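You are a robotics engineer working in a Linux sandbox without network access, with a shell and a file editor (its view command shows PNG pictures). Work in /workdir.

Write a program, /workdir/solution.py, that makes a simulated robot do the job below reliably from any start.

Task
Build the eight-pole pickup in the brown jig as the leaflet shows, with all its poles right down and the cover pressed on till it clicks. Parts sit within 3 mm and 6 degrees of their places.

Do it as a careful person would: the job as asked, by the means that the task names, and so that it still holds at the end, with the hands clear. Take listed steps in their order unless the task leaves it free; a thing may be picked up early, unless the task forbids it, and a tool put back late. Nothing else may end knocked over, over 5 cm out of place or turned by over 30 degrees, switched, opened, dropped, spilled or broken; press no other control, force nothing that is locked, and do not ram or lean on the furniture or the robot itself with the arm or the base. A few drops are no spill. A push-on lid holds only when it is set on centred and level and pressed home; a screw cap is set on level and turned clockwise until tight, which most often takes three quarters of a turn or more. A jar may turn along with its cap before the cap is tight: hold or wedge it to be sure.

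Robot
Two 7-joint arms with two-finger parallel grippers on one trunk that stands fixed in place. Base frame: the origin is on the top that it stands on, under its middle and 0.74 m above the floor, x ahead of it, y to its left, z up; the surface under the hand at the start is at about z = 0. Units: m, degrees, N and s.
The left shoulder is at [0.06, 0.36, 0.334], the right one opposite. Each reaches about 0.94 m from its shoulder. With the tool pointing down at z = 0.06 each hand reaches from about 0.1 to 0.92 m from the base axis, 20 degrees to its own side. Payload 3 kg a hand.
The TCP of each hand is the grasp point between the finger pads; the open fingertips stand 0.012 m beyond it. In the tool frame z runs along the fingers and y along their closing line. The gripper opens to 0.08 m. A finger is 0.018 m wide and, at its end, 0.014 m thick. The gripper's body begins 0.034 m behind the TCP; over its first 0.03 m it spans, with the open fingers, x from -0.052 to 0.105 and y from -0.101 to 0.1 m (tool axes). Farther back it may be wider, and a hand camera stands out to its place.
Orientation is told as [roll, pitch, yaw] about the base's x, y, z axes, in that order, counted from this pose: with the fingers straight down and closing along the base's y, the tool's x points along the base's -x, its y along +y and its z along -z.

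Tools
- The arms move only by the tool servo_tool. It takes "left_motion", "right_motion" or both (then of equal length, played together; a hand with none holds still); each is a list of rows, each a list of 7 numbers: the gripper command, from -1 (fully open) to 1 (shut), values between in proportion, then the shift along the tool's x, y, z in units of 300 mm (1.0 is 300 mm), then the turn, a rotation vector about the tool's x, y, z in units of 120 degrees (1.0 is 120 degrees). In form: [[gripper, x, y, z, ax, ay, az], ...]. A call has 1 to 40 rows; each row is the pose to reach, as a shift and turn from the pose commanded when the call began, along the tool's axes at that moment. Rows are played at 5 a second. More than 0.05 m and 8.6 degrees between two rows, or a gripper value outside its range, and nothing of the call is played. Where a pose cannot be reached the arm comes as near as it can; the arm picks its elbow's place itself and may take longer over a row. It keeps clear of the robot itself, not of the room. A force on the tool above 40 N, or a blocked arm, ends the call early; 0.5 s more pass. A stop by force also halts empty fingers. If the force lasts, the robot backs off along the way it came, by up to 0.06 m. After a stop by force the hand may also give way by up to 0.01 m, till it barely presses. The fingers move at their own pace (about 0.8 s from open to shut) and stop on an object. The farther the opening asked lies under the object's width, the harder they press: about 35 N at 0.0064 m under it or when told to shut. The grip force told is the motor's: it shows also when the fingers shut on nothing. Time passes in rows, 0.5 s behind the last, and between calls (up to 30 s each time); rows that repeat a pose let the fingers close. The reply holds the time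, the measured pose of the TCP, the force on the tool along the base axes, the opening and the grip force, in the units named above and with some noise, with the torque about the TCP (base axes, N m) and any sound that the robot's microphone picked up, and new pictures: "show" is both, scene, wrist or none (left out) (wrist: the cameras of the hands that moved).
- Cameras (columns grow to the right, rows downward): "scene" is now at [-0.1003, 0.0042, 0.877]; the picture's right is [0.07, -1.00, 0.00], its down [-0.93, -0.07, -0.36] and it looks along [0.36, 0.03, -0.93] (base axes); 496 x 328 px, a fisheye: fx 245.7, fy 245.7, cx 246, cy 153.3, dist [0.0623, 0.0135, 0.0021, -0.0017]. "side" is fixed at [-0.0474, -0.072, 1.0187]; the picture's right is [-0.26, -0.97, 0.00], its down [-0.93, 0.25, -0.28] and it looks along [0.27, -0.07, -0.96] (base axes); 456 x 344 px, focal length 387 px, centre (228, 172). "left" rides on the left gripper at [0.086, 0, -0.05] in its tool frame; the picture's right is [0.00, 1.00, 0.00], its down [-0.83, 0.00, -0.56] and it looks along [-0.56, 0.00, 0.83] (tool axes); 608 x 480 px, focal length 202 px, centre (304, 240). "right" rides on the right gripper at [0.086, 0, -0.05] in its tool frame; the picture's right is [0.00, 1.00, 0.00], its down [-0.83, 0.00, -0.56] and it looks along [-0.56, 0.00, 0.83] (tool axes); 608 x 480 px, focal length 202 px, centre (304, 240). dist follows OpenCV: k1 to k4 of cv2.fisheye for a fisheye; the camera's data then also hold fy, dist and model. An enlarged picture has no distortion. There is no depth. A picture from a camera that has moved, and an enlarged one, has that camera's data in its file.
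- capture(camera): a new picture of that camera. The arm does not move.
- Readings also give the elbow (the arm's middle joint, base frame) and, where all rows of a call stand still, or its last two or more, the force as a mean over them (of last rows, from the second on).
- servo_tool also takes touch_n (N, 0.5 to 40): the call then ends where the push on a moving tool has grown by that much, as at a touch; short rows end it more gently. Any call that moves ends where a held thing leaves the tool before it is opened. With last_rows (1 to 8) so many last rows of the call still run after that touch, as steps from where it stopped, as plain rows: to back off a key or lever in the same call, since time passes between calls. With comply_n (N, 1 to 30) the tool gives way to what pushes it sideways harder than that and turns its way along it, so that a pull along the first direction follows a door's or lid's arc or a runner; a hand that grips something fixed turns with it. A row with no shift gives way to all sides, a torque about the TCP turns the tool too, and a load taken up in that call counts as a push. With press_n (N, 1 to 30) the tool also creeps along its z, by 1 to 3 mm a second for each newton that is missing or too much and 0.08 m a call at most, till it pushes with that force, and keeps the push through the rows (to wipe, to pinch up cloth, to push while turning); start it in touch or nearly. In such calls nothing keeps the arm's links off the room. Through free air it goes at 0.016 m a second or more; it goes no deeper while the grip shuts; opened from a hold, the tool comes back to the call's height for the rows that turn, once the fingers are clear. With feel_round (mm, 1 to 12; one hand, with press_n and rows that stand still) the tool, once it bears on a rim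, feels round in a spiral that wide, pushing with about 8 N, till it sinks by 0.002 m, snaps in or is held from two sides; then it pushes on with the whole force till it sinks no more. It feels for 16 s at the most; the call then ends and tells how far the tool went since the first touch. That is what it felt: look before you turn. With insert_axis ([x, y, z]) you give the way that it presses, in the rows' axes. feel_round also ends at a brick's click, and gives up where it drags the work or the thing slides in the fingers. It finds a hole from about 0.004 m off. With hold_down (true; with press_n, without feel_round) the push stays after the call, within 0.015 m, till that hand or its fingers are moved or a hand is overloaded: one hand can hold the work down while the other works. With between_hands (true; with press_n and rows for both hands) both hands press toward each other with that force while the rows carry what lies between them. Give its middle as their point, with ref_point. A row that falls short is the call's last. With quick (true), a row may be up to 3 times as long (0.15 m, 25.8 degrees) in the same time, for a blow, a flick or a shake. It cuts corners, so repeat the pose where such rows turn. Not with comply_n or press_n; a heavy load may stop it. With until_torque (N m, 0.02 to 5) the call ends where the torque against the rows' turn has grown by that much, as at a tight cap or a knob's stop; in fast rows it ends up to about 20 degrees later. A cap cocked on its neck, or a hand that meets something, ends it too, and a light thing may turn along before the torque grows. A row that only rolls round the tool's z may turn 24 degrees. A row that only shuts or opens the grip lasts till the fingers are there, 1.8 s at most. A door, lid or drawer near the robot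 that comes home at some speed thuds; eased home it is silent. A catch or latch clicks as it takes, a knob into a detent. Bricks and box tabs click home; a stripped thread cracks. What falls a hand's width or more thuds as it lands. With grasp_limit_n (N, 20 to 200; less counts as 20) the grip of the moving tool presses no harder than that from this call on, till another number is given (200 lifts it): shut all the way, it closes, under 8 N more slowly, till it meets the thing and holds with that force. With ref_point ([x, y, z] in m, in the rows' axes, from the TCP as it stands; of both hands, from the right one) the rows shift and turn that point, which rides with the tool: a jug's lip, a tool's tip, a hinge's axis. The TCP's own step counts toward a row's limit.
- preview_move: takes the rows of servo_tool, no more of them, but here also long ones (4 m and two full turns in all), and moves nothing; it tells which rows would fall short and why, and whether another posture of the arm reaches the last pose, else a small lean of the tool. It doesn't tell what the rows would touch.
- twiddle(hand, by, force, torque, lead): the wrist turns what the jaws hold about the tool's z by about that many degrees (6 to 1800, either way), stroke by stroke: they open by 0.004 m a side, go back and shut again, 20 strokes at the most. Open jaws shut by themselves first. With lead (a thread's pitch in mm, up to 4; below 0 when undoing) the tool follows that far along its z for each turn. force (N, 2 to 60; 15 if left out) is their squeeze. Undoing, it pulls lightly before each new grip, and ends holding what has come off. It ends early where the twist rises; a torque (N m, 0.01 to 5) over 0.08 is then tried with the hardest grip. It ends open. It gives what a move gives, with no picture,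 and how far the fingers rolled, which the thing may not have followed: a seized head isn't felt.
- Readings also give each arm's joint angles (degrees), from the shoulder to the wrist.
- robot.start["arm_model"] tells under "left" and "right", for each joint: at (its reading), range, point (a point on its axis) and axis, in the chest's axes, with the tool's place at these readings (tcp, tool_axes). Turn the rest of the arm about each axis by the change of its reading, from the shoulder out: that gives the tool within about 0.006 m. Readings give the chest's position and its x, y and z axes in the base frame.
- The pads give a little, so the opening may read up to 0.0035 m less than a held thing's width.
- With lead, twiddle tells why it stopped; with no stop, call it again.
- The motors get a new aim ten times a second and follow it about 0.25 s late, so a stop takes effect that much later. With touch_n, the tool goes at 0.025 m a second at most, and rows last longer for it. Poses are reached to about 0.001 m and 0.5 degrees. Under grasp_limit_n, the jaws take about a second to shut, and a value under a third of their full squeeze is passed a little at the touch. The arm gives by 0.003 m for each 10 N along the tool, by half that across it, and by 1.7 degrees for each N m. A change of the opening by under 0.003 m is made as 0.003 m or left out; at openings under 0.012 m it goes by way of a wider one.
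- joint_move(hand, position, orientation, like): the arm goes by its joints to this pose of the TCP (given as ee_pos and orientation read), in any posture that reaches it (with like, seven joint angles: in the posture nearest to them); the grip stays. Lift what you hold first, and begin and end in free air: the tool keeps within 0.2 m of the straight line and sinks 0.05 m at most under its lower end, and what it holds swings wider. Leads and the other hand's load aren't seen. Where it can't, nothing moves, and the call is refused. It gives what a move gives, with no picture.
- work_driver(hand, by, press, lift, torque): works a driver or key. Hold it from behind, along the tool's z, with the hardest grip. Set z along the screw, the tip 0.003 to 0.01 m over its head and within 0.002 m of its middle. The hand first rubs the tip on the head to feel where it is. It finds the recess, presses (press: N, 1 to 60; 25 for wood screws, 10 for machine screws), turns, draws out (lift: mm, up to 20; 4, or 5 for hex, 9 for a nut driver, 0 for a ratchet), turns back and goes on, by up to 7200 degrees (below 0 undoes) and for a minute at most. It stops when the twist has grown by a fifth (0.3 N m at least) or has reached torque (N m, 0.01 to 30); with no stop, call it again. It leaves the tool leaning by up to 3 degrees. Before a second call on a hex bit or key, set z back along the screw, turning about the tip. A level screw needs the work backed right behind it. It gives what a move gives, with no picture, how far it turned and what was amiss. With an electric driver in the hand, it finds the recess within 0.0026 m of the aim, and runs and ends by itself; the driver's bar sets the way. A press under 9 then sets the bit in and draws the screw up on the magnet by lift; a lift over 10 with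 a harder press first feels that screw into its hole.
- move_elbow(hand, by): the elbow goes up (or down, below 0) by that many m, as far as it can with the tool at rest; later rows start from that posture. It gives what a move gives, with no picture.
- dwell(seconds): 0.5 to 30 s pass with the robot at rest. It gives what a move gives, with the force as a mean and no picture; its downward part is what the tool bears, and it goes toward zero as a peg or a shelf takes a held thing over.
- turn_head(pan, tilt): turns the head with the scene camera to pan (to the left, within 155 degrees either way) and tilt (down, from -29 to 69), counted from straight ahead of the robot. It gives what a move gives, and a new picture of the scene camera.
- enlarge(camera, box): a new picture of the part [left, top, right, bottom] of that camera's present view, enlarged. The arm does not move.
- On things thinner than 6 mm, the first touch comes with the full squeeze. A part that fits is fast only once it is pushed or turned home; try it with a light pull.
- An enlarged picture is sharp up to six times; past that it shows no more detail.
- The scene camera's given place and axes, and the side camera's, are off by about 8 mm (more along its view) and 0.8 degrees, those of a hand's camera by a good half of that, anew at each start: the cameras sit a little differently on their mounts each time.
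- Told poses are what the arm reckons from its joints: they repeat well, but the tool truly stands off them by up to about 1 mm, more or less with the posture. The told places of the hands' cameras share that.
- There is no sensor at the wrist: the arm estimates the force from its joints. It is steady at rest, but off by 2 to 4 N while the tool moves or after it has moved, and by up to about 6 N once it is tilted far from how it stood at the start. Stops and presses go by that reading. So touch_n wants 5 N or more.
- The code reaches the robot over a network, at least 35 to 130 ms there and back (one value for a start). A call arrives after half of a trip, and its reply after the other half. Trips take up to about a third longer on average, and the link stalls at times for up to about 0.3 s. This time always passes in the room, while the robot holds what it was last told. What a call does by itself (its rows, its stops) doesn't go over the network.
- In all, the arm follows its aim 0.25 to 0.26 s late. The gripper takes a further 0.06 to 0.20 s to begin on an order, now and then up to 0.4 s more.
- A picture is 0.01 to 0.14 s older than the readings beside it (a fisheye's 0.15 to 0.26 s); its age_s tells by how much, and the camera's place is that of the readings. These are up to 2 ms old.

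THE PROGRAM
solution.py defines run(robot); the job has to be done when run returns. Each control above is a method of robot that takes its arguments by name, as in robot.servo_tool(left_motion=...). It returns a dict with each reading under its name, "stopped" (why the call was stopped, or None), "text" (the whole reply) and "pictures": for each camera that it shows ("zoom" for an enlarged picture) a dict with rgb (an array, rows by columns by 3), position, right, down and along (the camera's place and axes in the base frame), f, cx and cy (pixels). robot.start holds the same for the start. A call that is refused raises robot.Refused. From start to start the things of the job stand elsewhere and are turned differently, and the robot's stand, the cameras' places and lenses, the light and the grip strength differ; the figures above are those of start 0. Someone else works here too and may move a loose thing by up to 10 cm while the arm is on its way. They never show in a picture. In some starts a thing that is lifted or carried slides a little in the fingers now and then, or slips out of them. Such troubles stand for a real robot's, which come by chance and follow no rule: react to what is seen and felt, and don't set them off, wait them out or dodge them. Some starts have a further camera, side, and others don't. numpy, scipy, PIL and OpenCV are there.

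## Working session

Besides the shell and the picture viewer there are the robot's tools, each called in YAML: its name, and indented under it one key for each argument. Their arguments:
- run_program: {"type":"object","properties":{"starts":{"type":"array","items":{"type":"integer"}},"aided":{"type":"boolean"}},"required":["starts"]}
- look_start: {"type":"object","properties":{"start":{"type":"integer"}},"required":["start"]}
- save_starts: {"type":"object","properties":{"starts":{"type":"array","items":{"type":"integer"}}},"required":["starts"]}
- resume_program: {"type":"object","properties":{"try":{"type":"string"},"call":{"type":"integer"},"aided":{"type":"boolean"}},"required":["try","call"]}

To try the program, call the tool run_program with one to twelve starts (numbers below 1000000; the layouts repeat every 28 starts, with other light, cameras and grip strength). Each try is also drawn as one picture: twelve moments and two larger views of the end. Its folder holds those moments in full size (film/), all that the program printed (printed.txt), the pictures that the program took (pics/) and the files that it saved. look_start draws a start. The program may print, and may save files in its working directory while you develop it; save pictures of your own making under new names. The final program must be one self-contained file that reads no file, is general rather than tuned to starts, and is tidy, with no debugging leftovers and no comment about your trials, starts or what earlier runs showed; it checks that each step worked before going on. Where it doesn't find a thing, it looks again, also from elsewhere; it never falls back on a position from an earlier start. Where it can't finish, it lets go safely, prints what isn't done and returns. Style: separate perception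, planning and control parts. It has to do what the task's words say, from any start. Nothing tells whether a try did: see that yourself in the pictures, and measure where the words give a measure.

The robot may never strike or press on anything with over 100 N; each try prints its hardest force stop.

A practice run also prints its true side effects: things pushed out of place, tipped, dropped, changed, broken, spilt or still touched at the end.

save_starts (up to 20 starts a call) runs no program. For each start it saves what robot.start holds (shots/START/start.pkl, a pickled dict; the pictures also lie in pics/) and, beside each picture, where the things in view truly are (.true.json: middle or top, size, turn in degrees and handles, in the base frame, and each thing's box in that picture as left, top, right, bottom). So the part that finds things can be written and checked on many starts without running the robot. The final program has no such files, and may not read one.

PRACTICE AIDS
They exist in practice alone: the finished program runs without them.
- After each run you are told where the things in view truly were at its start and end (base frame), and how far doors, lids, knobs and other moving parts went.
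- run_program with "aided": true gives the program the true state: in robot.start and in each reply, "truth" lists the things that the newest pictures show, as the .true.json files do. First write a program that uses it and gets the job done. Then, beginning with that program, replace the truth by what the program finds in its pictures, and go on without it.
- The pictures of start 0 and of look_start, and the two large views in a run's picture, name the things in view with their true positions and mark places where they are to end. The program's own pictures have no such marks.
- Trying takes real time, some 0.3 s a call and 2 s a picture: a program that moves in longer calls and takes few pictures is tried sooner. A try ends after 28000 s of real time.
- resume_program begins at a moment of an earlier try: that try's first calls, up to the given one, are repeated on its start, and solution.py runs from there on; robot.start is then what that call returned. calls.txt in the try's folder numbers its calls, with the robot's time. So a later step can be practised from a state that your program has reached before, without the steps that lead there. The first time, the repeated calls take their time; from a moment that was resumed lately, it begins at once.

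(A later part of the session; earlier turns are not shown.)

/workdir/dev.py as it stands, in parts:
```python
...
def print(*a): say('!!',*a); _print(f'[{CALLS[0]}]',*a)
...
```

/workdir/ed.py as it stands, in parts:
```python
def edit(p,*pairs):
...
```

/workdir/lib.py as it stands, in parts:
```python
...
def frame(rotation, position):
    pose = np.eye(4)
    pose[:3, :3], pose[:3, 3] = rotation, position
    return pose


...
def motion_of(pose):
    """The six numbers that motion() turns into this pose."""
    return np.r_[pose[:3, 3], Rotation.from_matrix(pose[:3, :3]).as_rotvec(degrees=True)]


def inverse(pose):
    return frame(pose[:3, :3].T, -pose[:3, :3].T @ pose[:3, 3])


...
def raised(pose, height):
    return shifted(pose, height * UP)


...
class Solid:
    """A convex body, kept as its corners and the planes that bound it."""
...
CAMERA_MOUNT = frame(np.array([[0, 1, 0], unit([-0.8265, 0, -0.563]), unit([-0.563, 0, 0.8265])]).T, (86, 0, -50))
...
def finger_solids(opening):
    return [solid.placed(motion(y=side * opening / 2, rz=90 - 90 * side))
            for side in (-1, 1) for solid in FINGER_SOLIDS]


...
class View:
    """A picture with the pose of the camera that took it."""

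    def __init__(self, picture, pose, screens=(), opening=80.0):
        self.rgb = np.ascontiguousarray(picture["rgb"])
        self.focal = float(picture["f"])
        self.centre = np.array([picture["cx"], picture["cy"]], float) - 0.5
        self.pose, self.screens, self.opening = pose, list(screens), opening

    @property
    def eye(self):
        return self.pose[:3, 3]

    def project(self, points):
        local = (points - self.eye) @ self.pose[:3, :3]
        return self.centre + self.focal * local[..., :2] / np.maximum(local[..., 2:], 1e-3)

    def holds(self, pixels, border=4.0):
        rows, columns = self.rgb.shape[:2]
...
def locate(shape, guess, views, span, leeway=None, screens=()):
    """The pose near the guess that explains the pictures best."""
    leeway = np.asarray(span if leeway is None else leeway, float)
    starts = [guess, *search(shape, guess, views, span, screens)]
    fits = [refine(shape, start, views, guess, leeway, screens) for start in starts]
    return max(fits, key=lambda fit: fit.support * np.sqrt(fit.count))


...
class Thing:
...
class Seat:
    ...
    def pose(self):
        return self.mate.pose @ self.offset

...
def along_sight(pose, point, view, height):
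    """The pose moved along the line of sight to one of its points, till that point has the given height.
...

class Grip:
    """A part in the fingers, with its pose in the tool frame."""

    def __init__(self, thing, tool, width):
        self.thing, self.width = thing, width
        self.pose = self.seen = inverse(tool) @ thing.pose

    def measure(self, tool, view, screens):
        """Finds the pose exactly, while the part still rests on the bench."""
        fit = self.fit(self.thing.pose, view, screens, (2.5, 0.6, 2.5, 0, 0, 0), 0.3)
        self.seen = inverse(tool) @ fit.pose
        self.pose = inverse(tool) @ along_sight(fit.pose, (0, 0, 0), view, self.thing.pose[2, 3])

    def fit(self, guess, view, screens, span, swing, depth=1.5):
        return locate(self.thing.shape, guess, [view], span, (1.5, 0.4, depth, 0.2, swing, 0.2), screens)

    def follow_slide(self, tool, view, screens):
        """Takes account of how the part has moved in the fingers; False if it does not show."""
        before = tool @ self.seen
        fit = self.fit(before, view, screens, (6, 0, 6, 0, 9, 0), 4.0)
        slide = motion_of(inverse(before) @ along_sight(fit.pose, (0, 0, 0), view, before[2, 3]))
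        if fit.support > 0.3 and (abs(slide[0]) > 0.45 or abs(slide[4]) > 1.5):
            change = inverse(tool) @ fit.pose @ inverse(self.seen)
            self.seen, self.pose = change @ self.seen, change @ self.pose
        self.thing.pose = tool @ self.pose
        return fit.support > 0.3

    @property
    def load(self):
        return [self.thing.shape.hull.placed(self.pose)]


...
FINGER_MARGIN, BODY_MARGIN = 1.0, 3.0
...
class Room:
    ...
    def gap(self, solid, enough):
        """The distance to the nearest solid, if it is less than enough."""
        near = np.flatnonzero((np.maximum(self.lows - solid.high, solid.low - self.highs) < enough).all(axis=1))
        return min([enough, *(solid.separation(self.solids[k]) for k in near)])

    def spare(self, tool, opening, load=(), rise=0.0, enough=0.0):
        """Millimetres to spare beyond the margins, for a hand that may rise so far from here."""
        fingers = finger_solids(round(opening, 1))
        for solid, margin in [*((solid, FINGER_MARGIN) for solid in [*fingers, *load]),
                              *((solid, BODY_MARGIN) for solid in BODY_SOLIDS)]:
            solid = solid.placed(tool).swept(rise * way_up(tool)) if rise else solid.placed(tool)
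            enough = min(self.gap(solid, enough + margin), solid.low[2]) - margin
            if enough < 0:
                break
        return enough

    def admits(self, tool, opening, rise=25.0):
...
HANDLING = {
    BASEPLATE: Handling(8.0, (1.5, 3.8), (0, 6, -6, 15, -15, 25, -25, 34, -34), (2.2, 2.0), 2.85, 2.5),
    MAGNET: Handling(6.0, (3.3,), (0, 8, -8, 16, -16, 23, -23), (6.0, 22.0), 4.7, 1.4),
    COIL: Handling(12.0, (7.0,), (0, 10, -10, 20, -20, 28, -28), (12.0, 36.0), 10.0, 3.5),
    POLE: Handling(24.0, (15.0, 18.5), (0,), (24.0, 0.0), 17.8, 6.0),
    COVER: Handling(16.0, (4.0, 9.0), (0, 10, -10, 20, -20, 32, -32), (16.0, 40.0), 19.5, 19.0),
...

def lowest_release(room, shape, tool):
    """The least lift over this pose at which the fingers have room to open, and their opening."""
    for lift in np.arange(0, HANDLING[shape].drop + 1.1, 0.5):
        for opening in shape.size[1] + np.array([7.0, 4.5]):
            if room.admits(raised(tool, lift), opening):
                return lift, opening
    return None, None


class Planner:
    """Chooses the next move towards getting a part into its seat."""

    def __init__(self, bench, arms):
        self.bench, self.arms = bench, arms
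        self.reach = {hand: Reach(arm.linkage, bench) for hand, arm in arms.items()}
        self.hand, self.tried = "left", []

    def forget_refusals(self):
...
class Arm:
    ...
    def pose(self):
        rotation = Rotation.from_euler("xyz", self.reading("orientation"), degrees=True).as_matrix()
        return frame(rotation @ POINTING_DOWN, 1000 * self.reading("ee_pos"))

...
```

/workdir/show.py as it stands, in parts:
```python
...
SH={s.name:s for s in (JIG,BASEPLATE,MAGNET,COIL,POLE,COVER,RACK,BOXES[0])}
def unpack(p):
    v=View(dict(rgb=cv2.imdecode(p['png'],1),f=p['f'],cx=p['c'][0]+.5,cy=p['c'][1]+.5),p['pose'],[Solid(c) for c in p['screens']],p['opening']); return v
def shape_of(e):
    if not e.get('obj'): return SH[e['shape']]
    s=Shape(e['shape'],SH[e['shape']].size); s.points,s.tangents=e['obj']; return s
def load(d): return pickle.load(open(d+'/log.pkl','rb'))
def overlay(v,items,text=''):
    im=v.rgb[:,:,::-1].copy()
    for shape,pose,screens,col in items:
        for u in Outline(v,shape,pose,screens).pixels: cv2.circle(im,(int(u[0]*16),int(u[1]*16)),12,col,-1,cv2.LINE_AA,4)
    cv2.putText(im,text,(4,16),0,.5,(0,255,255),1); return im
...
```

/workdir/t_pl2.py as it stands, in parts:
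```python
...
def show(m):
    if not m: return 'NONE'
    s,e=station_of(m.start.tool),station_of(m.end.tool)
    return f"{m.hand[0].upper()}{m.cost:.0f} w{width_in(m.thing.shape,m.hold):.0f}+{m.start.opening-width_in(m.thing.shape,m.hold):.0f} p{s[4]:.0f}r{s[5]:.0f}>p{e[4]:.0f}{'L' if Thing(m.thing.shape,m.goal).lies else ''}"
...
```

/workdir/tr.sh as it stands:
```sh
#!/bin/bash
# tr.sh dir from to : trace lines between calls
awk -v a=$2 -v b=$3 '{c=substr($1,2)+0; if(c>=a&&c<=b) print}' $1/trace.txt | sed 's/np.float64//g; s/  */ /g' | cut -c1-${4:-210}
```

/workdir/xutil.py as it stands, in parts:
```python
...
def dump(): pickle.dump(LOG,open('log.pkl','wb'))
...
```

```bash
cd /workdir && echo 106; ./tr.sh runs/029_start106 312 326 200 | cut -c1-170; ./tr.sh runs/029_start106 426 440 200 | cut -c1-170; echo 103;  ./tr.sh runs/029_start103 150 161 200 | grep "fit\|!!" | cut -c1-170; echo 108;  ./tr.sh runs/029_start108 70 95 200 | grep "fit\|!!\|MOVE" | cut -c1-170; echo 111;  ./tr.sh runs/029_start111 45 70 200 | grep "fit\|!!\|MOVE" | cut -c1-170
```

```text
106
[312] l follow t=354 [ 381.7 -204.6 24.3 178.9 -0. 0.1] err [ 0.48 -0.1 -0.57] F [-1.5 -1.1 0.5] w 27.4 
[313] l follow t=355 [ 381.6 -204.5 13.1 179.2 -0.1 0. ] err [ 0.38 -0. 0.43] F [-2.2 0.3 0.3] w 27.4 {'touch_n': 8.0} 
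[314] l follow t=357 [ 381.6 -204.5 12.9 179.2 -0.1 0. ] err [ 0.34 -0. 0.19] F [-2.4 0.5 0.2] w 7.9 
[315] l follow t=359 [ 381.4 -204.5 62.4 179.2 -0.1 0. ] err [ 0.14 -0. 0.19] F [-1.3 -0.6 -0.6] w 7.9 
[317] l follow t=362 [ 320.4 -314.8 62.2 132.3 -0.1 0.1] err [ 0.4 -0.19 -0.01] F [-3.1 -1.4 0.2] w 7.9 
[317] arrived q [ 56. 52. 16. 81. -17. 49. -150.] planned [ 71. 57. -3. 80. 4. 44. -161.] clear [64.]
[318] l follow t=365 [ 320.3 -314.5 17.2 132.3 -0.1 0. ] err [0.3 0.11 0.4 ] F [-2. -0.4 0. ] w 7.9 {'touch_n': 6.0} 
[319] l follow t=367 [ 320.3 -315. 12.9 131.8 -0.1 0.1] err [ 0.3 -0.39 5.1 ] F [-1.9 -0.8 0.3] w 7.9 {'touch_n': 6.0} NO stopped in row 7 (left hand): the force on the t
[320] l follow t=368 [ 320.3 -315.2 12.9 131.8 0.1 0.2] err [ 0.3 -0.59 5.1 ] F [-2. -1.4 0.6] w 7.9 {'touch_n': 6.0} NO stopped in row 4 (left hand): the force on the to
[321] l follow t=370 [ 320.3 -315.2 12.9 132.3 0.1 0.2] err [0. 0. 0.] F [-2. -1.3 0.4] w 23.0 
[322] l follow t=372 [ 320.1 -314.5 60.6 132.3 0.1 0.2] err [-0.32 0.59 -0.2 ] F [-1.6 -0.2 -1.7] w 23.0 
[323] sighting pole sup 0.20 n 86 moved [-0.09 0.26 -0.48 8.39 -0. 0. ] f 1211
[324] l follow t=374 [ 320. -314.6 60.5 132.3 0.1 0.2] err [-0.1 -0.1 -0.1] F [-1.4 -0.3 -1.7] w 27.0 
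[325] l follow t=375 [ 320. -314.6 60.5 132.3 0.1 0.2] err [-0.1 -0.1 -0.3] F [-1.7 -0.3 -1.6] w 27.0 
[326] l follow t=376 [ 319.8 -314.6 85.6 132.3 0.1 0.2] err [-0.3 -0.1 -0.2] F [-2.6 0.1 -0.2] w 27.0 
[326] !! Setback: the pole has not stayed where it was set down.
[426] r follow t=496 [ 335.7 -225.2 48.9 45. 19.6 -0. ] err [-0.19 -0.18 -0.3 ] F [ 0.4 -1.4 2.3] w 8.3 {'touch_n': 6.0} 
[426] ENTER pole True lift 4.0 off [-0.19 -0.18 3.7 ]
[427] r follow t=498 [ 335.7 -225.2 48.8 45. 19.6 -0. ] err [-0.17 -0.16 -0.36] F [ 0.4 -1.3 2.5] w 16.2 
[428] r follow t=500 [ 336.3 -225.1 67. 45. 19.5 -0. ] err [ 0.42 -0.05 0.22] F [-1.8 -0.6 -1.2] w 16.2 
[429] sighting jig sup 0.39 n 416 moved [-0.13 -0.41 -0.37 -0. 0. 0. ] f 418
[430] sighting coil sup 0.44 n 72 moved [ 0.01 -0.06 0.04 0. 0. -0.08] f 1115
[430] seated_fit pole sup 0.81 n 46 moved [-0.08 0.03 0. 0. -0. -0. ] f 1115
[430] SITS pole True rel [ 0.03 -0.08 0. ]
[430] MOVE cover ('right', 'cover', 'seat', 7.6, '[295. -82. 16. 167. -0. 0.]', (55.9), '[ 325. -163. 37. 90. 0. -0.]')
[432] r follow t=506 [295.5 -81.9 60.5 166.8 0.1 -0.1] err [ 0.6 -0.11 -0.2 ] F [ 0.9 0.2 -1.7] w 56.2 
[432] arrived q [ 68. 10. -15. 161. 15. 10. -128.] planned [ 50. 19. -0. 159. 0. 2. -117.] clear [55.]
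[433] sighting cover sup 0.80 n 294 moved [ 0.42 0.82 -0.73 0. 0. 0.09] f 504
[434] sighting jig sup 0.58 n 310 moved [-0.07 -0.68 -0.09 -0. 0. 0.01] f 338
[435] r follow t=509 [294.8 -82.3 31.4 166.8 0.1 -0.1] err [ 0.13 0.34 -0.1 ] F [ 0.1 -0.5 -0.1] w 56.2 
[436] r follow t=510 [295.1 -82.7 26.1 166.7 0.1 0.1] err [ 0.43 -0.06 10.1 ] F [-0.5 0. 3.2] w 56.2 {'touch_n': 8.0} NO stopped in row 3 (right hand): the force on the t
[437] r follow t=511 [295.2 -82.9 26.1 166.7 0.1 0.1] err [ 0.53 -0.26 10.1 ] F [0. 0.9 1.5] w 56.2 {'touch_n': 8.0} NO stopped in row 2 (right hand): the force on the to
[438] r follow t=512 [295.1 -82.9 26.1 166.7 0.1 -0. ] err [-0.1 0. 0. ] F [0.1 0.2 0.9] w 56.5 
[439] r follow t=514 [294.9 -82.3 60.7 166.7 0.1 -0.1] err [-0.31 0.54 -0.06] F [ 0. -0.2 -1.2] w 56.2 
[440] r follow t=515 [295.2 -82.9 85.3 166.7 0.1 -0.1] err [ 0.3 -0.6 -0.4] F [-2. -1. -0.6] w 56.2 
[440] !! Setback: the fingers do not get hold of the cover.
103
[161] !! Setback: the magnet is held so that it cannot be set in.
108
[76] fit magnet sup 0.61 n 76 moved [ 1.99 -0.01 -2.73 0.01 0.07 -0.07] f 909
[81] fit magnet sup 0.84 n 78 moved [-3.67 0.03 3.11 0.04 0.3 -0.01] f 637
[95] !! Setback: the magnet is held so that it cannot be set in.
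[95] MOVE magnet ('left', 'magnet', 'seat', 0.4, '[240. -90. 15. -90. -0. 0.]', (22.8), '[ 325. -195. 35. -90. 0. -0.]')
111
[46] MOVE baseplate ('left', 'baseplate', 'seat', 0.7, '[ 143. -40. 14. -166. -0. 0.]', (57.6), '[ 324. -190. 28. -90. -0. 0.]')
[55] fit baseplate sup 0.55 n 344 moved [ 1.26 0.11 -0.78 -0.06 0.03 -0.05] f 547
[60] fit baseplate sup 0.61 n 344 moved [ 0.05 -0.14 0.02 -0.04 -0.1 -0.13] f 450
[70] !! Setback: the baseplate is held so that it cannot be set in.
[70] MOVE baseplate ('left', 'baseplate', 'seat', 0.5, '[ 220. -75. 13. -135. -0. 0.]', (57.6), '[ 325. -195. 28. -90. 0. -0.]')
```

```bash
cd /workdir && ./tr.sh runs/029_start103 120 161 200 | grep " fit\|!!\|MOVE" | cut -c1-170; grep -h " fit magnet" runs/02[569]*/trace.txt | sed 's/.*fit magnet//; s/[][]/ /g' | awk '{printf "(%s %s|%s %s %s) ", $2,$4,$6,$8,$10; if(NR%4==0)print ""}'; ./py show.py runs/029_start108 76 81 76p 81p
```

```text
[125] MOVE magnet ('left', 'magnet', 'seat', 5.1, '[ 207. -266. 18. 87. 20. 0.]', (22.8), '[ 326. -172. 37. 90. 20. 0.]')
[140] fit magnet sup 0.81 n 90 moved [-0.44 -0.11 2.14 0. -0.25 0.06] f 588
[146] fit magnet sup 0.76 n 88 moved [ 0.31 -0.02 0.23 -0. -5.03 0.08] f 553
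[161] !! Setback: the magnet is held so that it cannot be set in.
[161] MOVE magnet ('left', 'magnet', 'seat', 0.5, '[ 219. -156. 15. -135. 0. 0.]', (22.8), '[ 326. -195. 35. -90. 0. 0.]')
(0.61 69|0.34 0.08 0.5) (0.84 70|-0.18 0.11 0.17) (0.51 71|-0.69 0.5 0.31) (0.78 71|0.36 -0.06 0.21) 
(0.51 61|-0.41 0.15 0.44) (0.80 61|-0. 0. 0.06) (0.43 69|0.19 0.13 0.05) (0.77 71|-0.5 0.37 0.29) 
(0.52 78|-0.99 1.77 -0.02) (0.82 78|0.97 -0.32 1.51) (0.61 73|-0.5 0.7 0.25) (0.67 74|0.07 -0.34 -1.68) 
(0.51 57|0.65 -0.1 0.) (0.75 54|-1.31 -0.37 2.89) (0.49 68|-1.32 0.5 0.22) (0.72 68|-0.11 0.23 0.33) 
(0.56 66|-0.47 0.13 0.08) (0.66 67|-0.46 0.53 0.38) (0.67 89|-0.63 0.92 0.66) (0.62 87|1.47 -1.14 -0.62) 
(0.45 81|-0.87 0.41 0.07) (0.63 82|0.42 -1.76 -5.03) (0.72 79|0.07 0.56 -0.1) (0.57 79|0.08 -0.19 -0.08) 
(0.34 88|0.16 0.62 0.05) (0.75 88|-0.29 1.32 2.08) (0.57 72|0.07 -0.69 -0.27) (0.75 70|-1.38 1.17 0.87) 
(0.79 76|-0.75 2.47 -0.02) (0.51 73|0.61 0.22 0.28) (0.77 74|-0.2 0.21 0.29) (0.55 90|0.78 -0.57 -0.14) 
(0.73 92|-1.62 1.31 1.) (0.58 69|1.31 0.83 0.55) (0.66 68|1.09 -1.06 -0.87) (0.59 75|1.78 -1.04 -0.2) 
(0.88 76|-1.87 1.28 0.73) (0.59 63|-0.61 0.49 0.57) (0.85 63|-0.03 0.02 0.06) (0.45 66|1.94 -2.4 -0.01) 
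(0.80 70|-2.87 2.97 0.6) (0.45 69|-0.55 -0. -0.03) (0.79 69|-0.77 0.65 0.52) (0.56 78|-0.41 0.66 0.18) 
(0.67 76|-0.41 0.28 0.13) (0.43 63|-1.57 0.56 0.06) (0.85 61|0.56 -0.05 0.39) (0.50 77|-0.74 0.4 0.57) 
(0.79 79|-0.15 -0.73 -1.53) (0.81 90|-0.44 2.14 -0.25) (0.76 88|0.31 0.23 -5.03) (0.54 71|-0.19 -0.12 -0.05) 
(0.79 69|-0.69 0.63 0.62) (0.47 89|-0.84 0.7 0.49) (0.73 89|-0.38 0.31 0.33) (0.71 74|0.2 -0.29 -0.22) 
(0.74 74|-0.43 0.9 0.94) (0.40 57|0.28 -0.05 0.04) (0.77 57|-0.77 0.36 0.19) (0.46 64|0.12 -0.55 -0.14) 
(0.73 66|-1.58 1.25 0.94) (0.61 76|1.99 -2.73 0.07) (0.84 78|-3.67 3.11 0.3) (0.62 62|2.36 1.23 0.17) 
(0.78 63|0.61 -0.17 0.26) (0.35 64|0. -0.09 0.09) (0.81 64|-0.12 0.42 0.76) (0.63 93|-0.59 0.56 0.46) 
(0.73 93|0.09 -0.06 0.03) (0.43 69|0.29 -0.53 -0.22) (0.78 70|-0.63 0.63 0.48) (0.64 71|1.31 -0.29 -0.08) 
(0.81 71|-0.88 0.67 0.48) 
```

View /workdir/v/a.png

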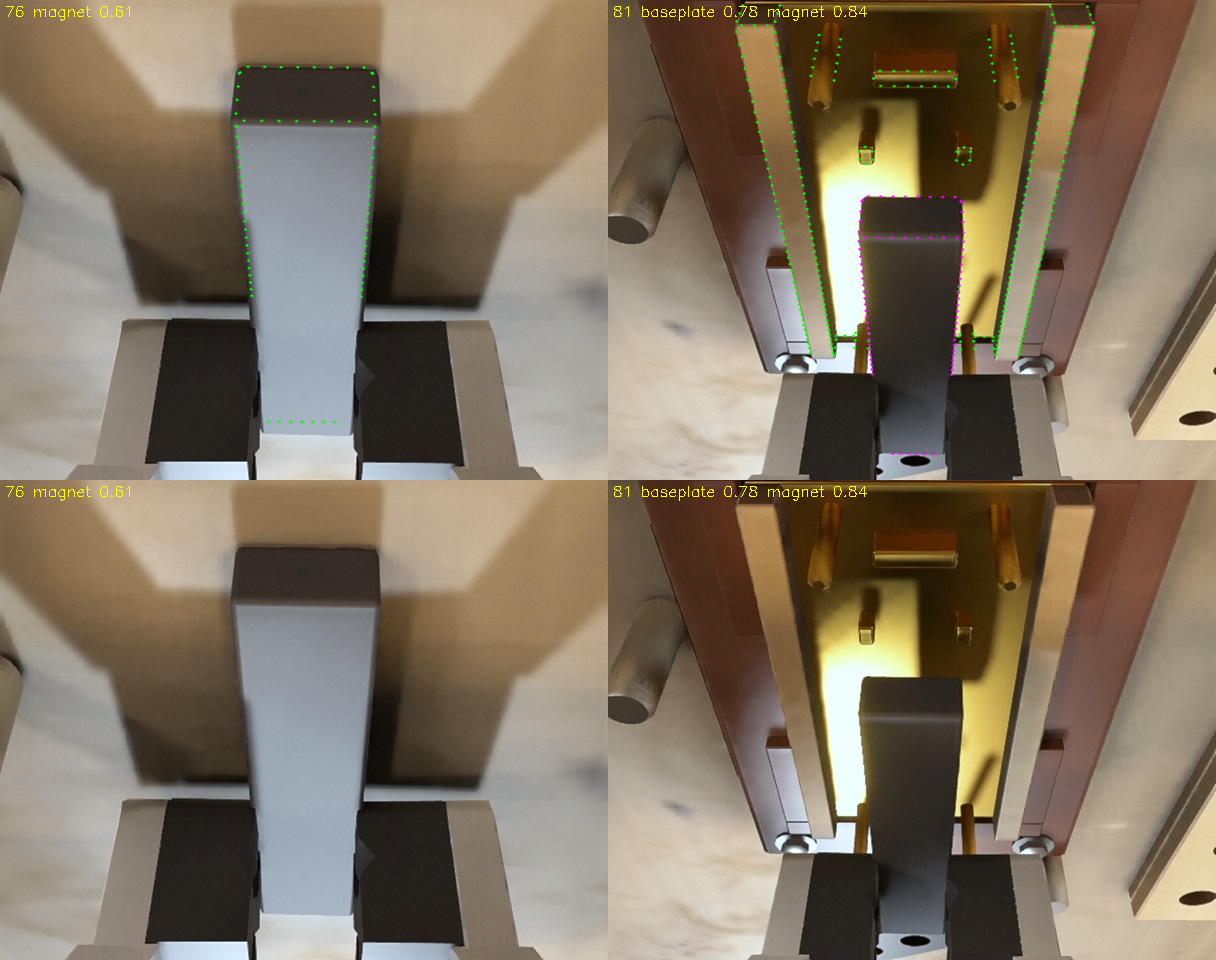

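```bash
cd /workdir && cat > t_slide.py <<'E'
import glob
from show import *
R=[]
for d in sorted(glob.glob('runs/02[4569]_*')):
    try: L=[e for e in load(d) if e['tag']=='fit']
    except Exception: continue
    first=None
    for e in L:
        tool=e['views'][0]['pose']@inverse(CAMERA_MOUNT); P=inverse(tool)@e['fit']
        if e['span'][0]==2.5: first=(P,inverse(tool)@e['guess'],e); continue
        if first is None: continue
        c=motion_of(P@inverse(first[0])); a=motion_of(P@inverse(first[1])); f=motion_of(first[0]@inverse(first[1]))
        R.append((d[5:],e['call'],e['shape'],first[2]['support'],e['support'],c[[0,2,4]],a[[0,2,4]],f[[0,2,4]]))
pickle.dump(R,open('slides.pkl','wb'))
for s in ('baseplate','magnet','coil','pole','cover'):
    S=[r for r in R if r[2]==s]; print(s,len(S),'median/MAD change',*[f"{np.median([r[k] for r in S],axis=0)}/{1.48*np.median(np.abs(np.array([r[k] for r in S])-np.median([r[k] for r in S],axis=0)),axis=0)}" for k in (5,6,7)])
    for r in S:
        if abs(r[5][2])>1.4 or np.abs(r[5][:2]).max()>1.6: print('   ',r[0],r[1],f'{r[3]:.2f} {r[4]:.2f}',r[5],r[6])
E
./py t_slide.py
```

```text
baseplate 33 median/MAD change [-0.   -0.02  0.04]/[0.08 0.06 0.08] [-0.44  0.17  0.06]/[0.22 0.18 0.16] [-0.33  0.14 -0.01]/[0.34 0.18 0.13]
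    025_start27 60 0.64 0.74 [-0.65  2.12  3.14] [-1.93  2.32  3.27]
magnet 36 median/MAD change [ 0.33 -0.38  0.31]/[0.65 0.6  0.42] [ 0.28 -0.53  0.5 ]/[0.95 0.31 0.26] [ 0.12 -0.15  0.06]/[0.63 0.67 0.26]
    025_start42 154 0.52 0.82 [-1.28 -0.38  1.51] [ 0.43 -1.46  1.49]
    025_start49 80 0.61 0.67 [ 0.3   0.16 -1.68] [ 0.94 -0.29 -1.43]
    025_start50 81 0.51 0.75 [ 0.13 -0.97  2.89] [-0.48 -0.74  2.89]
    026_start40 161 0.45 0.63 [ 1.76  0.68 -5.03] [ 2.68  0.68 -4.96]
    026_start43 117 0.34 0.75 [-0.46 -0.83  2.08] [-0.45 -1.46  2.14]
    026_start56 83 0.45 0.80 [ 2.65 -3.04  0.6 ] [ 0.75 -0.62  0.59]
    029_start102 167 0.50 0.79 [ 0.67  0.39 -1.53] [ 1.19 -0.   -0.96]
    029_start103 146 0.81 0.76 [ 1.45 -1.74 -5.03] [ 2.85 -3.55 -5.28]
    029_start108 81 0.61 0.84 [ 2.99 -3.68  0.3 ] [ 1.5  -0.64  0.37]
coil 64 median/MAD change [-0.03  0.05  0.01]/[0.1  0.12 0.08] [-0.2   0.14  0.14]/[0.36 0.25 0.24] [-0.23  0.1   0.14]/[0.37 0.18 0.16]
pole 256 median/MAD change [-0.17  0.11  0.25]/[0.24 0.16 0.17] [ 0.44 -0.33  0.42]/[0.38 0.26 0.2 ] [ 0.58 -0.41  0.15]/[0.47 0.29 0.12]
    025_start27 268 0.52 0.83 [-0.72  1.63  1.1 ] [0.25 0.92 0.99]
    026_start47 377 0.42 0.59 [ 1.56 -0.83 -2.36] [ 1.94 -1.32 -2.33]
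    029_start102 375 0.44 0.66 [ 1.43 -0.76 -2.6 ] [ 2.07 -0.99 -2.62]
    029_start106 201 0.33 0.44 [ 0.7  -0.07 -1.45] [ 2.34 -1.16 -1.29]
    029_start107 387 0.56 0.66 [-2.25  1.37  5.  ] [-1.35  0.34  4.99]
cover 34 median/MAD change [-0.04  0.02  0.01]/[0.22 0.15 0.1 ] [-0.18  0.14  0.21]/[0.36 0.23 0.22] [-0.18  0.25  0.27]/[0.4  0.25 0.13]
```

```bash
cd /workdir && cat > t_slide2.py <<'E'
import glob,os
from show import *
if not os.path.exists('pairs.pkl'):
    Q=[]
    for d in sorted(glob.glob('runs/02[4569]_*')):
        try: L=[e for e in load(d) if e['tag']=='fit']
        except Exception: continue
        first=None
        for e in L:
            if e['span'][0]==2.5: first=e
            elif first is not None: Q.append((d[5:],first,e)); first=None
    pickle.dump(Q,open('pairs.pkl','wb'))
Q=pickle.load(open('pairs.pkl','rb'))
for span,depth in (((2.5,.6,2.5),1.5),((2.5,.6,0),.5),((2.5,.6,0.5),.3)):
  print('==',span,depth)
  for s in ('magnet','pole','coil'):
    R=[]
    for d,a,b in [q for q in Q if q[1]['shape']==s][:110]:
        va=unpack(a['views'][0]); ta=va.pose@inverse(CAMERA_MOUNT); tb=b['views'][0]['pose']@inverse(CAMERA_MOUNT)
        f=locate(SH[s],a['guess'],[va],(*span,0,0,0),(1.5,.4,depth,.2,.3,.2),[Solid(c) for c in a['screens']])
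        seen=inverse(ta)@f.pose; pose=inverse(ta)@along_sight(f.pose,(0,0,0),va,a['guess'][2,3]); vb=unpack(b['views'][0])
        before=tb@seen; c=motion_of(inverse(before)@b['fit']); sl=motion_of(inverse(before)@along_sight(b['fit'],(0,0,0),vb,before[2,3]))
        if abs(c[4])<1.4: R.append((sl[0],c[2],f.support))
    R=np.array(R); print(s,len(R),'slide x',np.percentile(R[:,0],[0,10,50,90,100]),'dz',np.percentile(R[:,1],[0,10,50,90,100]),'sup',np.percentile(R[:,2],[0,10,50]))
E
./py t_slide2.py
```

```text
== (2.5, 0.6, 2.5) 1.5
magnet 29 slide x [-0.26 -0.04  0.04  0.4   1.96] dz [-1.1  -0.17  0.33  1.29  3.11] sup [0.35 0.44 0.52]
pole 109 slide x [-1.53 -0.4  -0.07  0.01  0.68] dz [-1.6  -0.45 -0.13  0.19  1.13] sup [0.43 0.49 0.64]
coil 64 slide x [-0.27 -0.08 -0.03  0.03  0.06] dz [-0.68 -0.23 -0.05  0.12  0.65] sup [0.37 0.47 0.58]
== (2.5, 0.6, 0) 0.5
magnet 30 slide x [-0.24 -0.07  0.04  0.27  6.34] dz [-0.98 -0.03  0.4   1.13  1.69] sup [0.34 0.4  0.51]
pole 109 slide x [-1.56 -0.39 -0.08 -0.01  0.64] dz [-1.47 -0.27 -0.05  0.3   1.18] sup [0.39 0.49 0.64]
coil 64 slide x [-0.15 -0.08 -0.03  0.02  0.06] dz [-0.7  -0.26 -0.05  0.1   0.24] sup [0.37 0.47 0.57]
== (2.5, 0.6, 0.5) 0.3
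magnet 29 slide x [-0.19 -0.05  0.04  0.29  6.18] dz [-0.54  0.05  0.44  0.85  1.43] sup [0.36 0.41 0.48]
pole 109 slide x [-1.63 -0.46 -0.11 -0.03  0.61] dz [-1.4  -0.17  0.05  0.45  1.22] sup [0.36 0.49 0.64]
coil 64 slide x [-0.27 -0.1  -0.03  0.03  0.07] dz [-0.75 -0.29 -0.05  0.1   0.49] sup [0.37 0.47 0.57]
```

```bash
cd /workdir && for k in baseplate magnet coil pole cover; do echo $k $(cat runs/02[569]*/trace.txt | grep -c "ENTER $k") no: $(cat runs/02[569]*/trace.txt | grep -c "ENTER $k False") felt: $(cat runs/02[569]*/trace.txt | grep -B1 "ENTER $k" | grep -c feel_round) notsit: $(cat runs/02[569]*/trace.txt | grep -c "SITS $k False"); done; grep -B1 "ENTER" runs/02[569]*/trace.txt | grep feel_round | cut -c1-60,120-260; cat runs/02[569]*/trace.txt | grep "!! Setback" | sed 's/.*Setback: //; s/\[.*//' | sort | uniq -c | sort -rn
```

```text
baseplate 32 no: 0 felt: 0 notsit: 0
magnet 32 no: 0 felt: 0 notsit: 10
coil 64 no: 0 felt: 1 notsit: 1
pole 256 no: 0 felt: 1 notsit: 0
cover 34 no: 0 felt: 2 notsit: 0
runs/026_start33/trace.txt-[224]    l follow t=240 [ 314.7 -F [-0.9 -0.1  1.3] w 8.3 {'press_n': 10.0, 'feel_round': 3} NO stopped in row 9 (left hand): it sank and bears again, or is held from two sid
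runs/029_start101/trace.txt-[363]    l follow t=438 [ 325.2  F [-1.1  0.9  1.8] w 50.6 {'press_n': 10.0, 'feel_round': 3} NO stopped in row 9 (left hand): it sank and bears again, or is held from two s
runs/029_start105/trace.txt-[497]    l follow t=733 [ 325.   F [-1.3  2.   1.7] w 50.5 {'press_n': 10.0, 'feel_round': 3} NO stopped in row 9 (left hand): it sank and bears again, or is held from two s
runs/029_start109/trace.txt-[137]    l follow t=186 [ 335.5 [-3.1  2.2  8. ] w 21.0 {'press_n': 10.0, 'feel_round': 3}   {'the left tool went since the first touch': [-0.0002, 0.0001, 0.0]}
      5 the baseplate is not where it was.
      4 the magnet is held so that it cannot be set in.
      2 the right arm finds no way to 
      2 the pole has to be taken in another way.
      2 the pole has not stayed where it was set down.
      2 the magnet is not where it was.
      2 the left arm was stopped on its way.
      2 the fingers do not get hold of the cover.
      2 the cover is not where it was.
      1 the pole is not where it was.
      1 the left arm was stopped on its way, or its load has slipped.
      1 the left arm finds no way to 
      1 the cover has to be taken in another way.
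      1 the coil has to be taken in another way.
      1 the baseplate is held so that it cannot be set in.
      1 no pole is found where it can be taken.
```

```bash
cd /workdir && for f in $(grep -l "SITS magnet False\|SITS coil False" runs/02[569]*/trace.txt); do echo $f; awk '/ fit magnet/{a=b;b=$0} /ENTER magnet/{print a; print b; print} /seated_fit magnet|SITS magnet|SITS coil False/{print} /MOVE magnet/{print}' $f | sed 's/np.float64//g; s/  */ /g' | cut -c1-130 | grep -v "SITS magnet" | tail -7; done
```

```text
runs/025_start42/trace.txt
[110] MOVE magnet ('right', 'magnet', 'relay', 16.5, '[ 253. -546. 18. 149. -20. 0.]', (22.8), '[ 220. -395. 18. 180. -20. 0.]')
[141] MOVE magnet ('right', 'magnet', 'seat', 5.9, '[ 260. -557. 18. -90. 30. -0.]', (22.8), '[ 325. -396. 38. -90. 30. 0.]')
[149] fit magnet sup 0.52 n 78 moved [-0.99 -0.04 1.77 -0.01 -0.02 0.09] f 598
[154] fit magnet sup 0.82 n 78 moved [ 0.97 0. -0.32 -0.02 1.51 0.06] f 557
[157] ENTER magnet True lift 3.0 off [-0.39 -0.15 2.49]
[161] seated_fit magnet sup 0.66 n 122 moved [-0.84 -0.04 -0.97 -0.78 -2.88 0.42] f 652
[174] seated_fit magnet sup 0.58 n 150 moved [ 0.9 0.13 0.06 0.71 -0.14 0.69] f 594
runs/025_start53/trace.txt
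[65] MOVE magnet ('left', 'magnet', 'seat', 0.8, '[ 343. -365. 17. 145. 10. 0.]', (22.8), '[ 325. -195. 36. -90. 10. 0.]')
[72] fit magnet sup 0.56 n 66 moved [-0.47 -0.09 0.13 0. 0.08 0.02] f 744
[77] fit magnet sup 0.66 n 67 moved [-0.46 0.04 0.53 -0.01 0.38 -0.01] f 626
[80] ENTER magnet True lift 3.0 off [ 0.07 -0.74 2.4 ]
[84] seated_fit magnet sup 0.61 n 128 moved [-0.15 -0.3 -0.98 -3.16 -2.87 0.09] f 748
[93] seated_fit magnet sup 0.69 n 112 moved [ 0.3 0.44 -0.21 1.23 0.22 0.2 ] f 729
runs/026_start45/trace.txt
[73] MOVE magnet ('right', 'magnet', 'relay', 26.9, '[ 208. -398. 17. 131. -10. 0.]', (16.3), '[ 240. -238. 17. 90. -10. -0.]')
[101] MOVE magnet ('left', 'magnet', 'seat', 2.8, '[ 240. -214. 15. -90. -0. 0.]', (22.8), '[ 325. -195. 35. -90. -0. 0.]')
[116] fit magnet sup 0.57 n 72 moved [ 0.07 -0.25 -0.69 0.02 -0.27 -0.17] f 803
[121] fit magnet sup 0.75 n 70 moved [-1.38 0.18 1.17 -0.01 0.87 0.11] f 620
[125] ENTER magnet True lift 3.0 off [ 0.37 -0.82 2.4 ]
[129] seated_fit magnet sup 0.64 n 147 moved [-2.86 0.15 0.51 -2.18 -3.1 0.29] f 757
[138] seated_fit magnet sup 0.47 n 150 moved [-0.58 -1.41 0.53 0.84 -0. 0.05] f 723
runs/026_start48/trace.txt
[74] MOVE magnet ('left', 'magnet', 'seat', 0.3, '[ 184. -139. 15. -72. -0. 0.]', (22.8), '[ 325. -195. 35. -90. -0. 0.]')
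[82] fit magnet sup 0.55 n 90 moved [ 0.78 -0.22 -0.57 -0.03 -0.14 -0.08] f 808
[87] fit magnet sup 0.73 n 92 moved [-1.62 -0.03 1.31 -0.1 1. -0.18] f 620
[92] ENTER magnet True lift 3.0 off [ 0.38 -0.98 3.9 ]
[96] seated_fit magnet sup 0.53 n 160 moved [ 1.6 -0.9 -0.51 -16.67 -1.04 0.1 ] f 766
[106] seated_fit magnet sup 0.75 n 112 moved [ 0.23 0.5 -0.39 0.58 0.14 0.13] f 718
runs/026_start51/trace.txt
[72] MOVE magnet ('left', 'magnet', 'seat', 0.4, '[ 302. -342. 15. -34. -0. 0.]', (22.8), '[ 325. -195. 35. -90. -0. 0.]')
[79] fit magnet sup 0.58 n 69 moved [ 1.31 -0.03 0.83 0.02 0.55 -0.02] f 787
[84] fit magnet sup 0.66 n 68 moved [ 1.09 -0.06 -1.06 0.03 -0.87 0.12] f 611
[90] ENTER magnet True lift 3.5 off [ 0.61 -0.86 2.72]
[94] seated_fit magnet sup 0.67 n 123 moved [-0.34 0.36 -0.92 -2.36 -2.44 -0.02] f 768
[103] seated_fit magnet sup 0.61 n 150 moved [ 0.01 -0.27 0.02 0.81 0.13 -0.28] f 715
runs/026_start57/trace.txt
[130] MOVE magnet ('left', 'magnet', 'seat', 0.7, '[ 270. -283. 15. 176. -0. 0.]', (22.8), '[ 325. -203. 35. -90. -0. 0.]')
[139] fit magnet sup 0.56 n 78 moved [-0.41 -0.19 0.66 0.01 0.18 0.14] f 757
[144] fit magnet sup 0.67 n 76 moved [-0.41 0.09 0.28 0. 0.13 0.03] f 596
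[154] ENTER magnet True lift 3.0 off [ 0.36 -0.23 2.56]
[158] seated_fit magnet sup 0.67 n 127 moved [-1.88 0.3 -0.16 -1.87 -3.06 0.28] f 734
[167] seated_fit magnet sup 0.51 n 150 moved [ 0.46 0.35 0.2 0.46 0.28 -0.5 ] f 727
runs/029_start101/trace.txt
[88] MOVE magnet ('left', 'magnet', 'drag', 15.4, '[ 190. -382. 21. -159. -28. 0.]', 22.0, '[ 226. -382. 21. -159. -28. 0.]')
[98] MOVE magnet ('left', 'magnet', 'seat', 3.9, '[ 237. -391. 15. 131. -0. -0.]', (22.8), '[ 325. -179. 35. -90. -0. 0.]')
[107] fit magnet sup 0.43 n 63 moved [-1.57 -0.04 0.56 0.02 0.06 0.14] f 886
[112] fit magnet sup 0.85 n 61 moved [ 0.56 0.02 -0.05 -0. 0.39 -0.09] f 648
[119] ENTER magnet True lift 3.5 off [ 0.21 -0.65 2.64]
[123] seated_fit magnet sup 0.66 n 126 moved [-3.91 0.01 0.96 0.31 -1.57 0.18] f 820
[132] seated_fit magnet sup 0.53 n 150 moved [-0.44 -1.03 0.34 0.64 0.6 0.57] f 664
runs/029_start105/trace.txt
[66] MOVE magnet ('left', 'magnet', 'seat', 2.2, '[ 334. -423. 18. 122. 20. 0.]', (22.8), '[ 326. -287. 37. 90. 20. 0.]')
[73] fit magnet sup 0.71 n 74 moved [ 0.2 0.24 -0.29 -0.01 -0.22 -0.1 ] f 664
[78] fit magnet sup 0.74 n 74 moved [-0.43 -0.14 0.9 0.01 0.94 -0.01] f 600
[84] ENTER magnet True lift 3.0 off [ 0.33 -0.53 2.23]
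[88] seated_fit magnet sup 0.69 n 169 moved [-0.39 -0.18 0.63 2.92 0.61 0.2 ] f 702
[119] SITS coil False rel [ 0.44 -0.88 0. ]
runs/029_start107/trace.txt
[72] MOVE magnet ('left', 'magnet', 'seat', 0.4, '[ 303. -343. 15. -34. -0. 0.]', (22.8), '[ 324. -195. 35. -90. -0. 0.]')
[131] MOVE magnet ('left', 'magnet', 'seat', 3.4, '[ 235. -390. 15. 133. -0. 0.]', (22.8), '[ 324. -195. 35. -90. -0. 0.]')
[148] fit magnet sup 0.46 n 64 moved [ 0.12 0.27 -0.55 -0. -0.14 -0.04] f 839
[153] fit magnet sup 0.73 n 66 moved [-1.58 -0.25 1.25 -0. 0.94 0.04] f 637
[161] ENTER magnet True lift 3.5 off [ 0.74 -0.1 3.3 ]
[165] seated_fit magnet sup 0.63 n 170 moved [-3.94 0.17 3.06 -4.54 3.15 0.08] f 787
[174] seated_fit magnet sup 0.50 n 151 moved [-0.22 -0.72 0.16 1.19 0.24 -0.3 ] f 740
runs/029_start109/trace.txt
[65] MOVE magnet ('left', 'magnet', 'seat', 0.8, '[ 341. -364. 15. -35. -0. 0.]', (22.8), '[ 325. -194. 35. -90. -0. 0.]')
[72] fit magnet sup 0.35 n 64 moved [ 0. -0.08 -0.09 -0.01 0.09 -0.02] f 826
[77] fit magnet sup 0.81 n 64 moved [-0.12 0.04 0.42 -0.02 0.76 0.06] f 636
[80] ENTER magnet True lift 4.0 off [ 0.52 -0.45 2.7 ]
[84] seated_fit magnet sup 0.67 n 162 moved [-2.57 0.07 2.74 -4.23 2.41 -0. ] f 792
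[93] seated_fit magnet sup 0.66 n 111 moved [-0.33 0.48 -0.57 1.08 0.59 0.75] f 737
runs/029_start112/trace.txt
[75] MOVE magnet ('left', 'magnet', 'seat', 0.6, '[ 144. -116. 15. -123. -0. 0.]', (22.8), '[ 325. -194. 35. -90. -0. 0.]')
[84] fit magnet sup 0.64 n 71 moved [ 1.31 -0.12 -0.29 0.01 -0.08 -0.11] f 761
[89] fit magnet sup 0.81 n 71 moved [-0.88 0.17 0.67 -0.03 0.48 -0.05] f 581
[92] ENTER magnet True lift 3.0 off [ 0.42 -0.92 3.7 ]
[96] seated_fit magnet sup 0.32 n 125 moved [ 1.47 1.84 1.63 -1.6 -1.25 -1.42] f 730
[106] seated_fit magnet sup 0.64 n 112 moved [-0.18 0.37 -0.4 1.06 0.53 1.35] f 667
```

```bash
cd /workdir && cat > q5.py <<'E'
import off
from show import *
ims=[]
for d,c in [a.split(':') for a in sys.argv[1:]]:
    e=[e for e in load('runs/'+d) if e['call']==int(c) and e['tag']=='seated_fit'][0]; v=unpack(e['views'][0])
    im=overlay(v,[(shape_of(e),e['fit'],[Solid(c) for c in e['screens']],(0,255,0))]); u=v.project(e['fit'][:3,3]).astype(int)
    im=im[:, max(0,u[0]-100):][:,:200].copy(); cv2.putText(im,d[-2:]+':'+c,(4,16),0,.5,(0,255,255),1); ims.append(im)
cv2.imwrite('v/a.png',cv2.resize(np.hstack(ims),None,fx=1.3,fy=1.3,interpolation=cv2.INTER_CUBIC))
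E
./py q5.py 025_start53:84 026_start51:94 026_start57:158 026_start45:129 029_start101:123 029_start109:84
```

```text
(no output)
```

View /workdir/v/a.png

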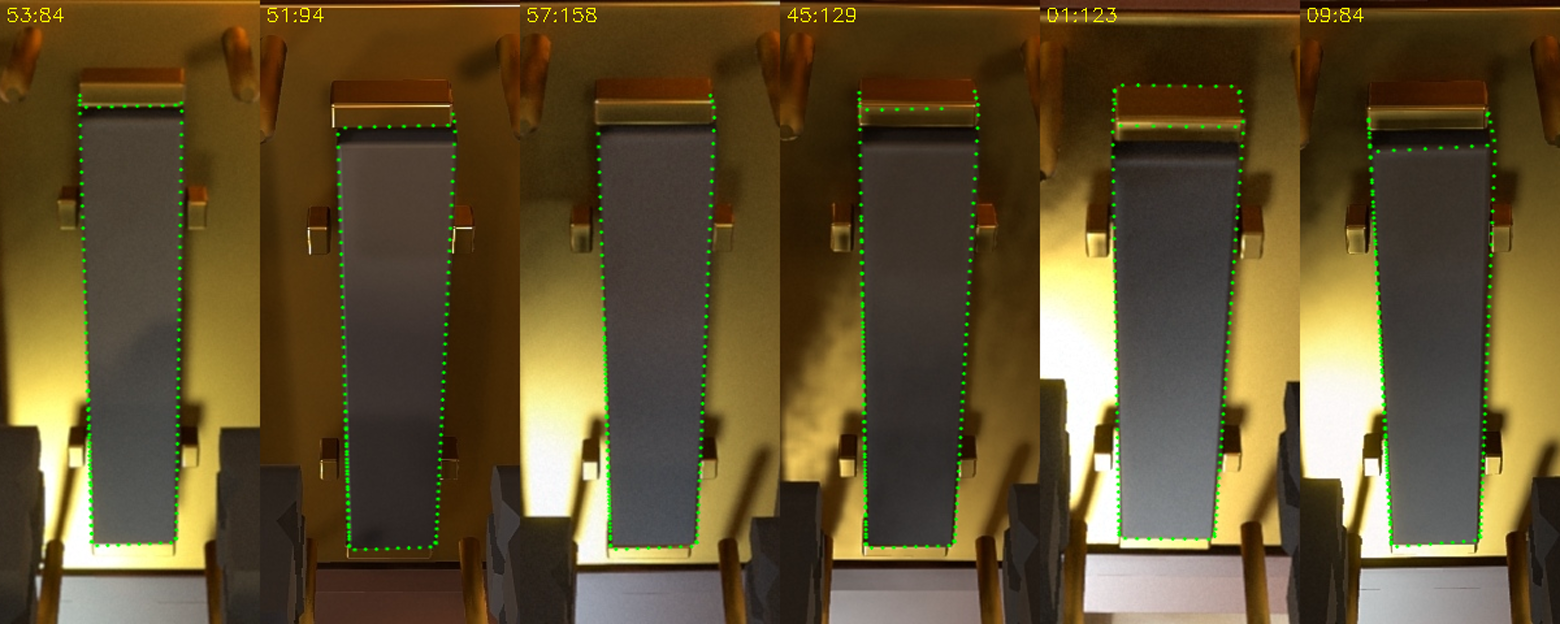

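```bash
cd /workdir && cp lib.py oldlib.py && cat > e1.py <<'E'
from ed import edit
edit('45_inspection.py',
('class Grip:','    @property\n    def load'),
'''class Grip:
    """A part in the fingers, with its pose in the tool frame."""

    def __init__(self, thing, tool, width):
        self.thing, self.width = thing, width
        self.pose, self.bias = inverse(tool) @ thing.pose, 0.0

    def fit(self, guess, view, screens, span, swing):
        return locate(self.thing.shape, guess, [view], span, (1.5, 0.4, 1.5, 0.2, swing, 0.2), screens)

    def measure(self, tool, view, screens):
        """Finds the pose exactly while the part still rests on the bench, and how much too high it looks."""
        fit, height = self.fit(self.thing.pose, view, screens, (2.5, 0.6, 2.5, 0, 0, 0), 0.3), self.thing.pose[2, 3]
        self.pose = inverse(tool) @ along_sight(fit.pose, (0, 0, 0), view, height)
        self.bias = np.clip(fit.pose[2, 3] - height, -0.7, 0.7)

    def follow_slide(self, tool, view, screens):
        """Takes account of how the part has turned or sunk in the fingers; False if it does not show."""
        before = tool @ self.pose
        fit = self.fit(before, view, screens, (6, 0, 6, 0, 9, 0), 4.0)
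        slide = motion_of(inverse(before) @ along_sight(fit.pose, (0, 0, 0), view, before[2, 3]))
        if fit.support > 0.3 and (abs(slide[0]) > 0.45 or abs(slide[4]) > 1.5):
            rise = (fit.pose @ inverse(self.pose))[2, 3] - tool[2, 3]
            self.pose = inverse(tool) @ along_sight(fit.pose, (0, 0, 0), view, fit.pose[2, 3] - max(rise, self.bias))
        self.thing.pose = tool @ self.pose
        return fit.support > 0.3

''')
edit('60_planning.py',
('def lowest_release','class Planner'),
'''def lowest_release(room, shape, tool):
    """The least lift over this pose at which the fingers have room to open, and their opening."""
    lifts, openings = np.arange(0, HANDLING[shape].drop + 1.1, 0.5), shape.size[1] + np.array([7.0, 4.5])
    for spare, lift, opening in itertools.product((0.0, -0.8 * FINGER_MARGIN), lifts, openings):
        if room.spare(raised(tool, lift), opening, rise=25.0, enough=spare) >= spare:
            return lift, opening
    return None, None


''',
'''            enough = min(self.gap(solid, enough + margin), solid.low[2]) - margin
            if enough < 0:
                break
        return enough
''','''            spare = min(self.gap(solid, spare + margin), solid.low[2]) - margin
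            if spare < min(enough, 0) - 1:
                break
        return spare
''',
'        fingers = finger_solids(round(opening, 1))\n','        fingers, spare = finger_solids(round(opening, 1)), enough\n',
'(0, 6, -6, 15, -15, 25, -25, 34, -34)','(0, 5, -5, 15, -15, 25, -25, 34, -34)')
E
PYTHONPATH=/workdir python3 e1.py; ./mk.sh; cat > t_slide3.py <<'E'
from show import *
import oldlib,lib
Q=pickle.load(open('pairs.pkl','rb'))
for s in ('magnet','baseplate','pole','coil'):
    R=[]
    for d,a,b in [q for q in Q if q[1]['shape']==s][:140]:
        va,vb=unpack(a['views'][0]),unpack(b['views'][0]); ta=va.pose@inverse(CAMERA_MOUNT); tb=vb.pose@inverse(CAMERA_MOUNT); P=[]
        for m in (oldlib,lib):
            g=m.Grip(Thing(SH[s],a['guess']),ta,10); g.measure(ta,va,[Solid(c) for c in a['screens']]); p0=g.pose; g.follow_slide(tb,vb,[Solid(c) for c in b['screens']]); P.append(motion_of(inverse(p0)@g.pose)[[0,2,4]])
        if np.abs(P).max()>0.8: print(s,d,'old',P[0],'new',P[1])
E
./py t_slide3.py
```

```text
magnet 025_start42 old [ 0.92 -0.33  1.52] new [ 0.82 -0.03  1.37]
magnet 025_start49 old [ 0.08 -0.3  -1.66] new [ 0.1  -0.41 -1.76]
magnet 025_start50 old [-1.38 -0.32  2.92] new [ 0.71 -1.31  2.93]
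magnet 026_start40 old [ 0.45 -1.73 -5.01] new [ 0.42 -1.76 -5.02]
magnet 026_start43 old [-0.34  1.42  2.24] new [-0.02  0.73  2.17]
magnet 026_start56 old [-2.84  2.99  0.6 ] new [ 1.13 -0.04  0.67]
magnet 029_start102 old [-0.13 -0.72 -1.55] new [-0.14 -0.75 -1.56]
magnet 029_start103 old [ 0.5   0.32 -4.99] new [ 0.91 -2.07 -5.82]
magnet 029_start105 old [0. 0. 0.] new [ 0.83 -0.08 -0.85]
magnet 029_start108 old [-3.65  3.13  0.27] new [1.81 0.03 0.33]
baseplate 025_start27 old [-0.24 -2.44  3.13] new [-0.25 -2.45  3.14]
baseplate 029_start104 old [0.46 0.17 0.18] new [ 1.   -0.08  0.18]
pole 025_start27 old [-0.93  0.29  0.6 ] new [-0.53  0.01  0.6 ]
pole 025_start27 old [ 0.17 -1.62  1.11] new [ 0.25 -1.66  1.12]
pole 025_start27 old [ 0.18 -0.87  0.2 ] new [ 0.18 -0.87  0.21]
pole 025_start30 old [ 0.29 -1.53  0.27] new [ 0.3  -1.55  0.28]
pole 025_start31 old [-1.41  0.2   0.13] new [-0.84 -0.01  0.13]
pole 025_start42 old [-1.17  0.5   0.63] new [-0.45 -0.08  0.63]
pole 025_start49 old [-0.16 -1.22  0.46] new [-0.1  -1.26  0.46]
pole 026_start33 old [-1.08  0.53  0.49] new [-0.5   0.01  0.49]
pole 026_start33 old [-1.13  0.38  0.44] new [-0.57  0.02  0.43]
pole 026_start40 old [ 0.12 -1.34  0.29] new [ 0.15 -1.37  0.29]
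pole 026_start41 old [0. 0. 0.] new [ 2.09 -1.08 -0.74]
pole 026_start41 old [ 1.07 -0.17  0.16] new [ 1.17 -0.18  0.13]
pole 026_start45 old [0. 0. 0.] new [ 0.64  0.03 -1.65]
pole 026_start47 old [-0.59  0.48 -2.39] new [0. 0. 0.]
pole 026_start48 old [-1.48  0.76  0.61] new [-0.64 -0.02  0.62]
pole 026_start48 old [-0.94  0.42  0.57] new [0. 0. 0.]
```

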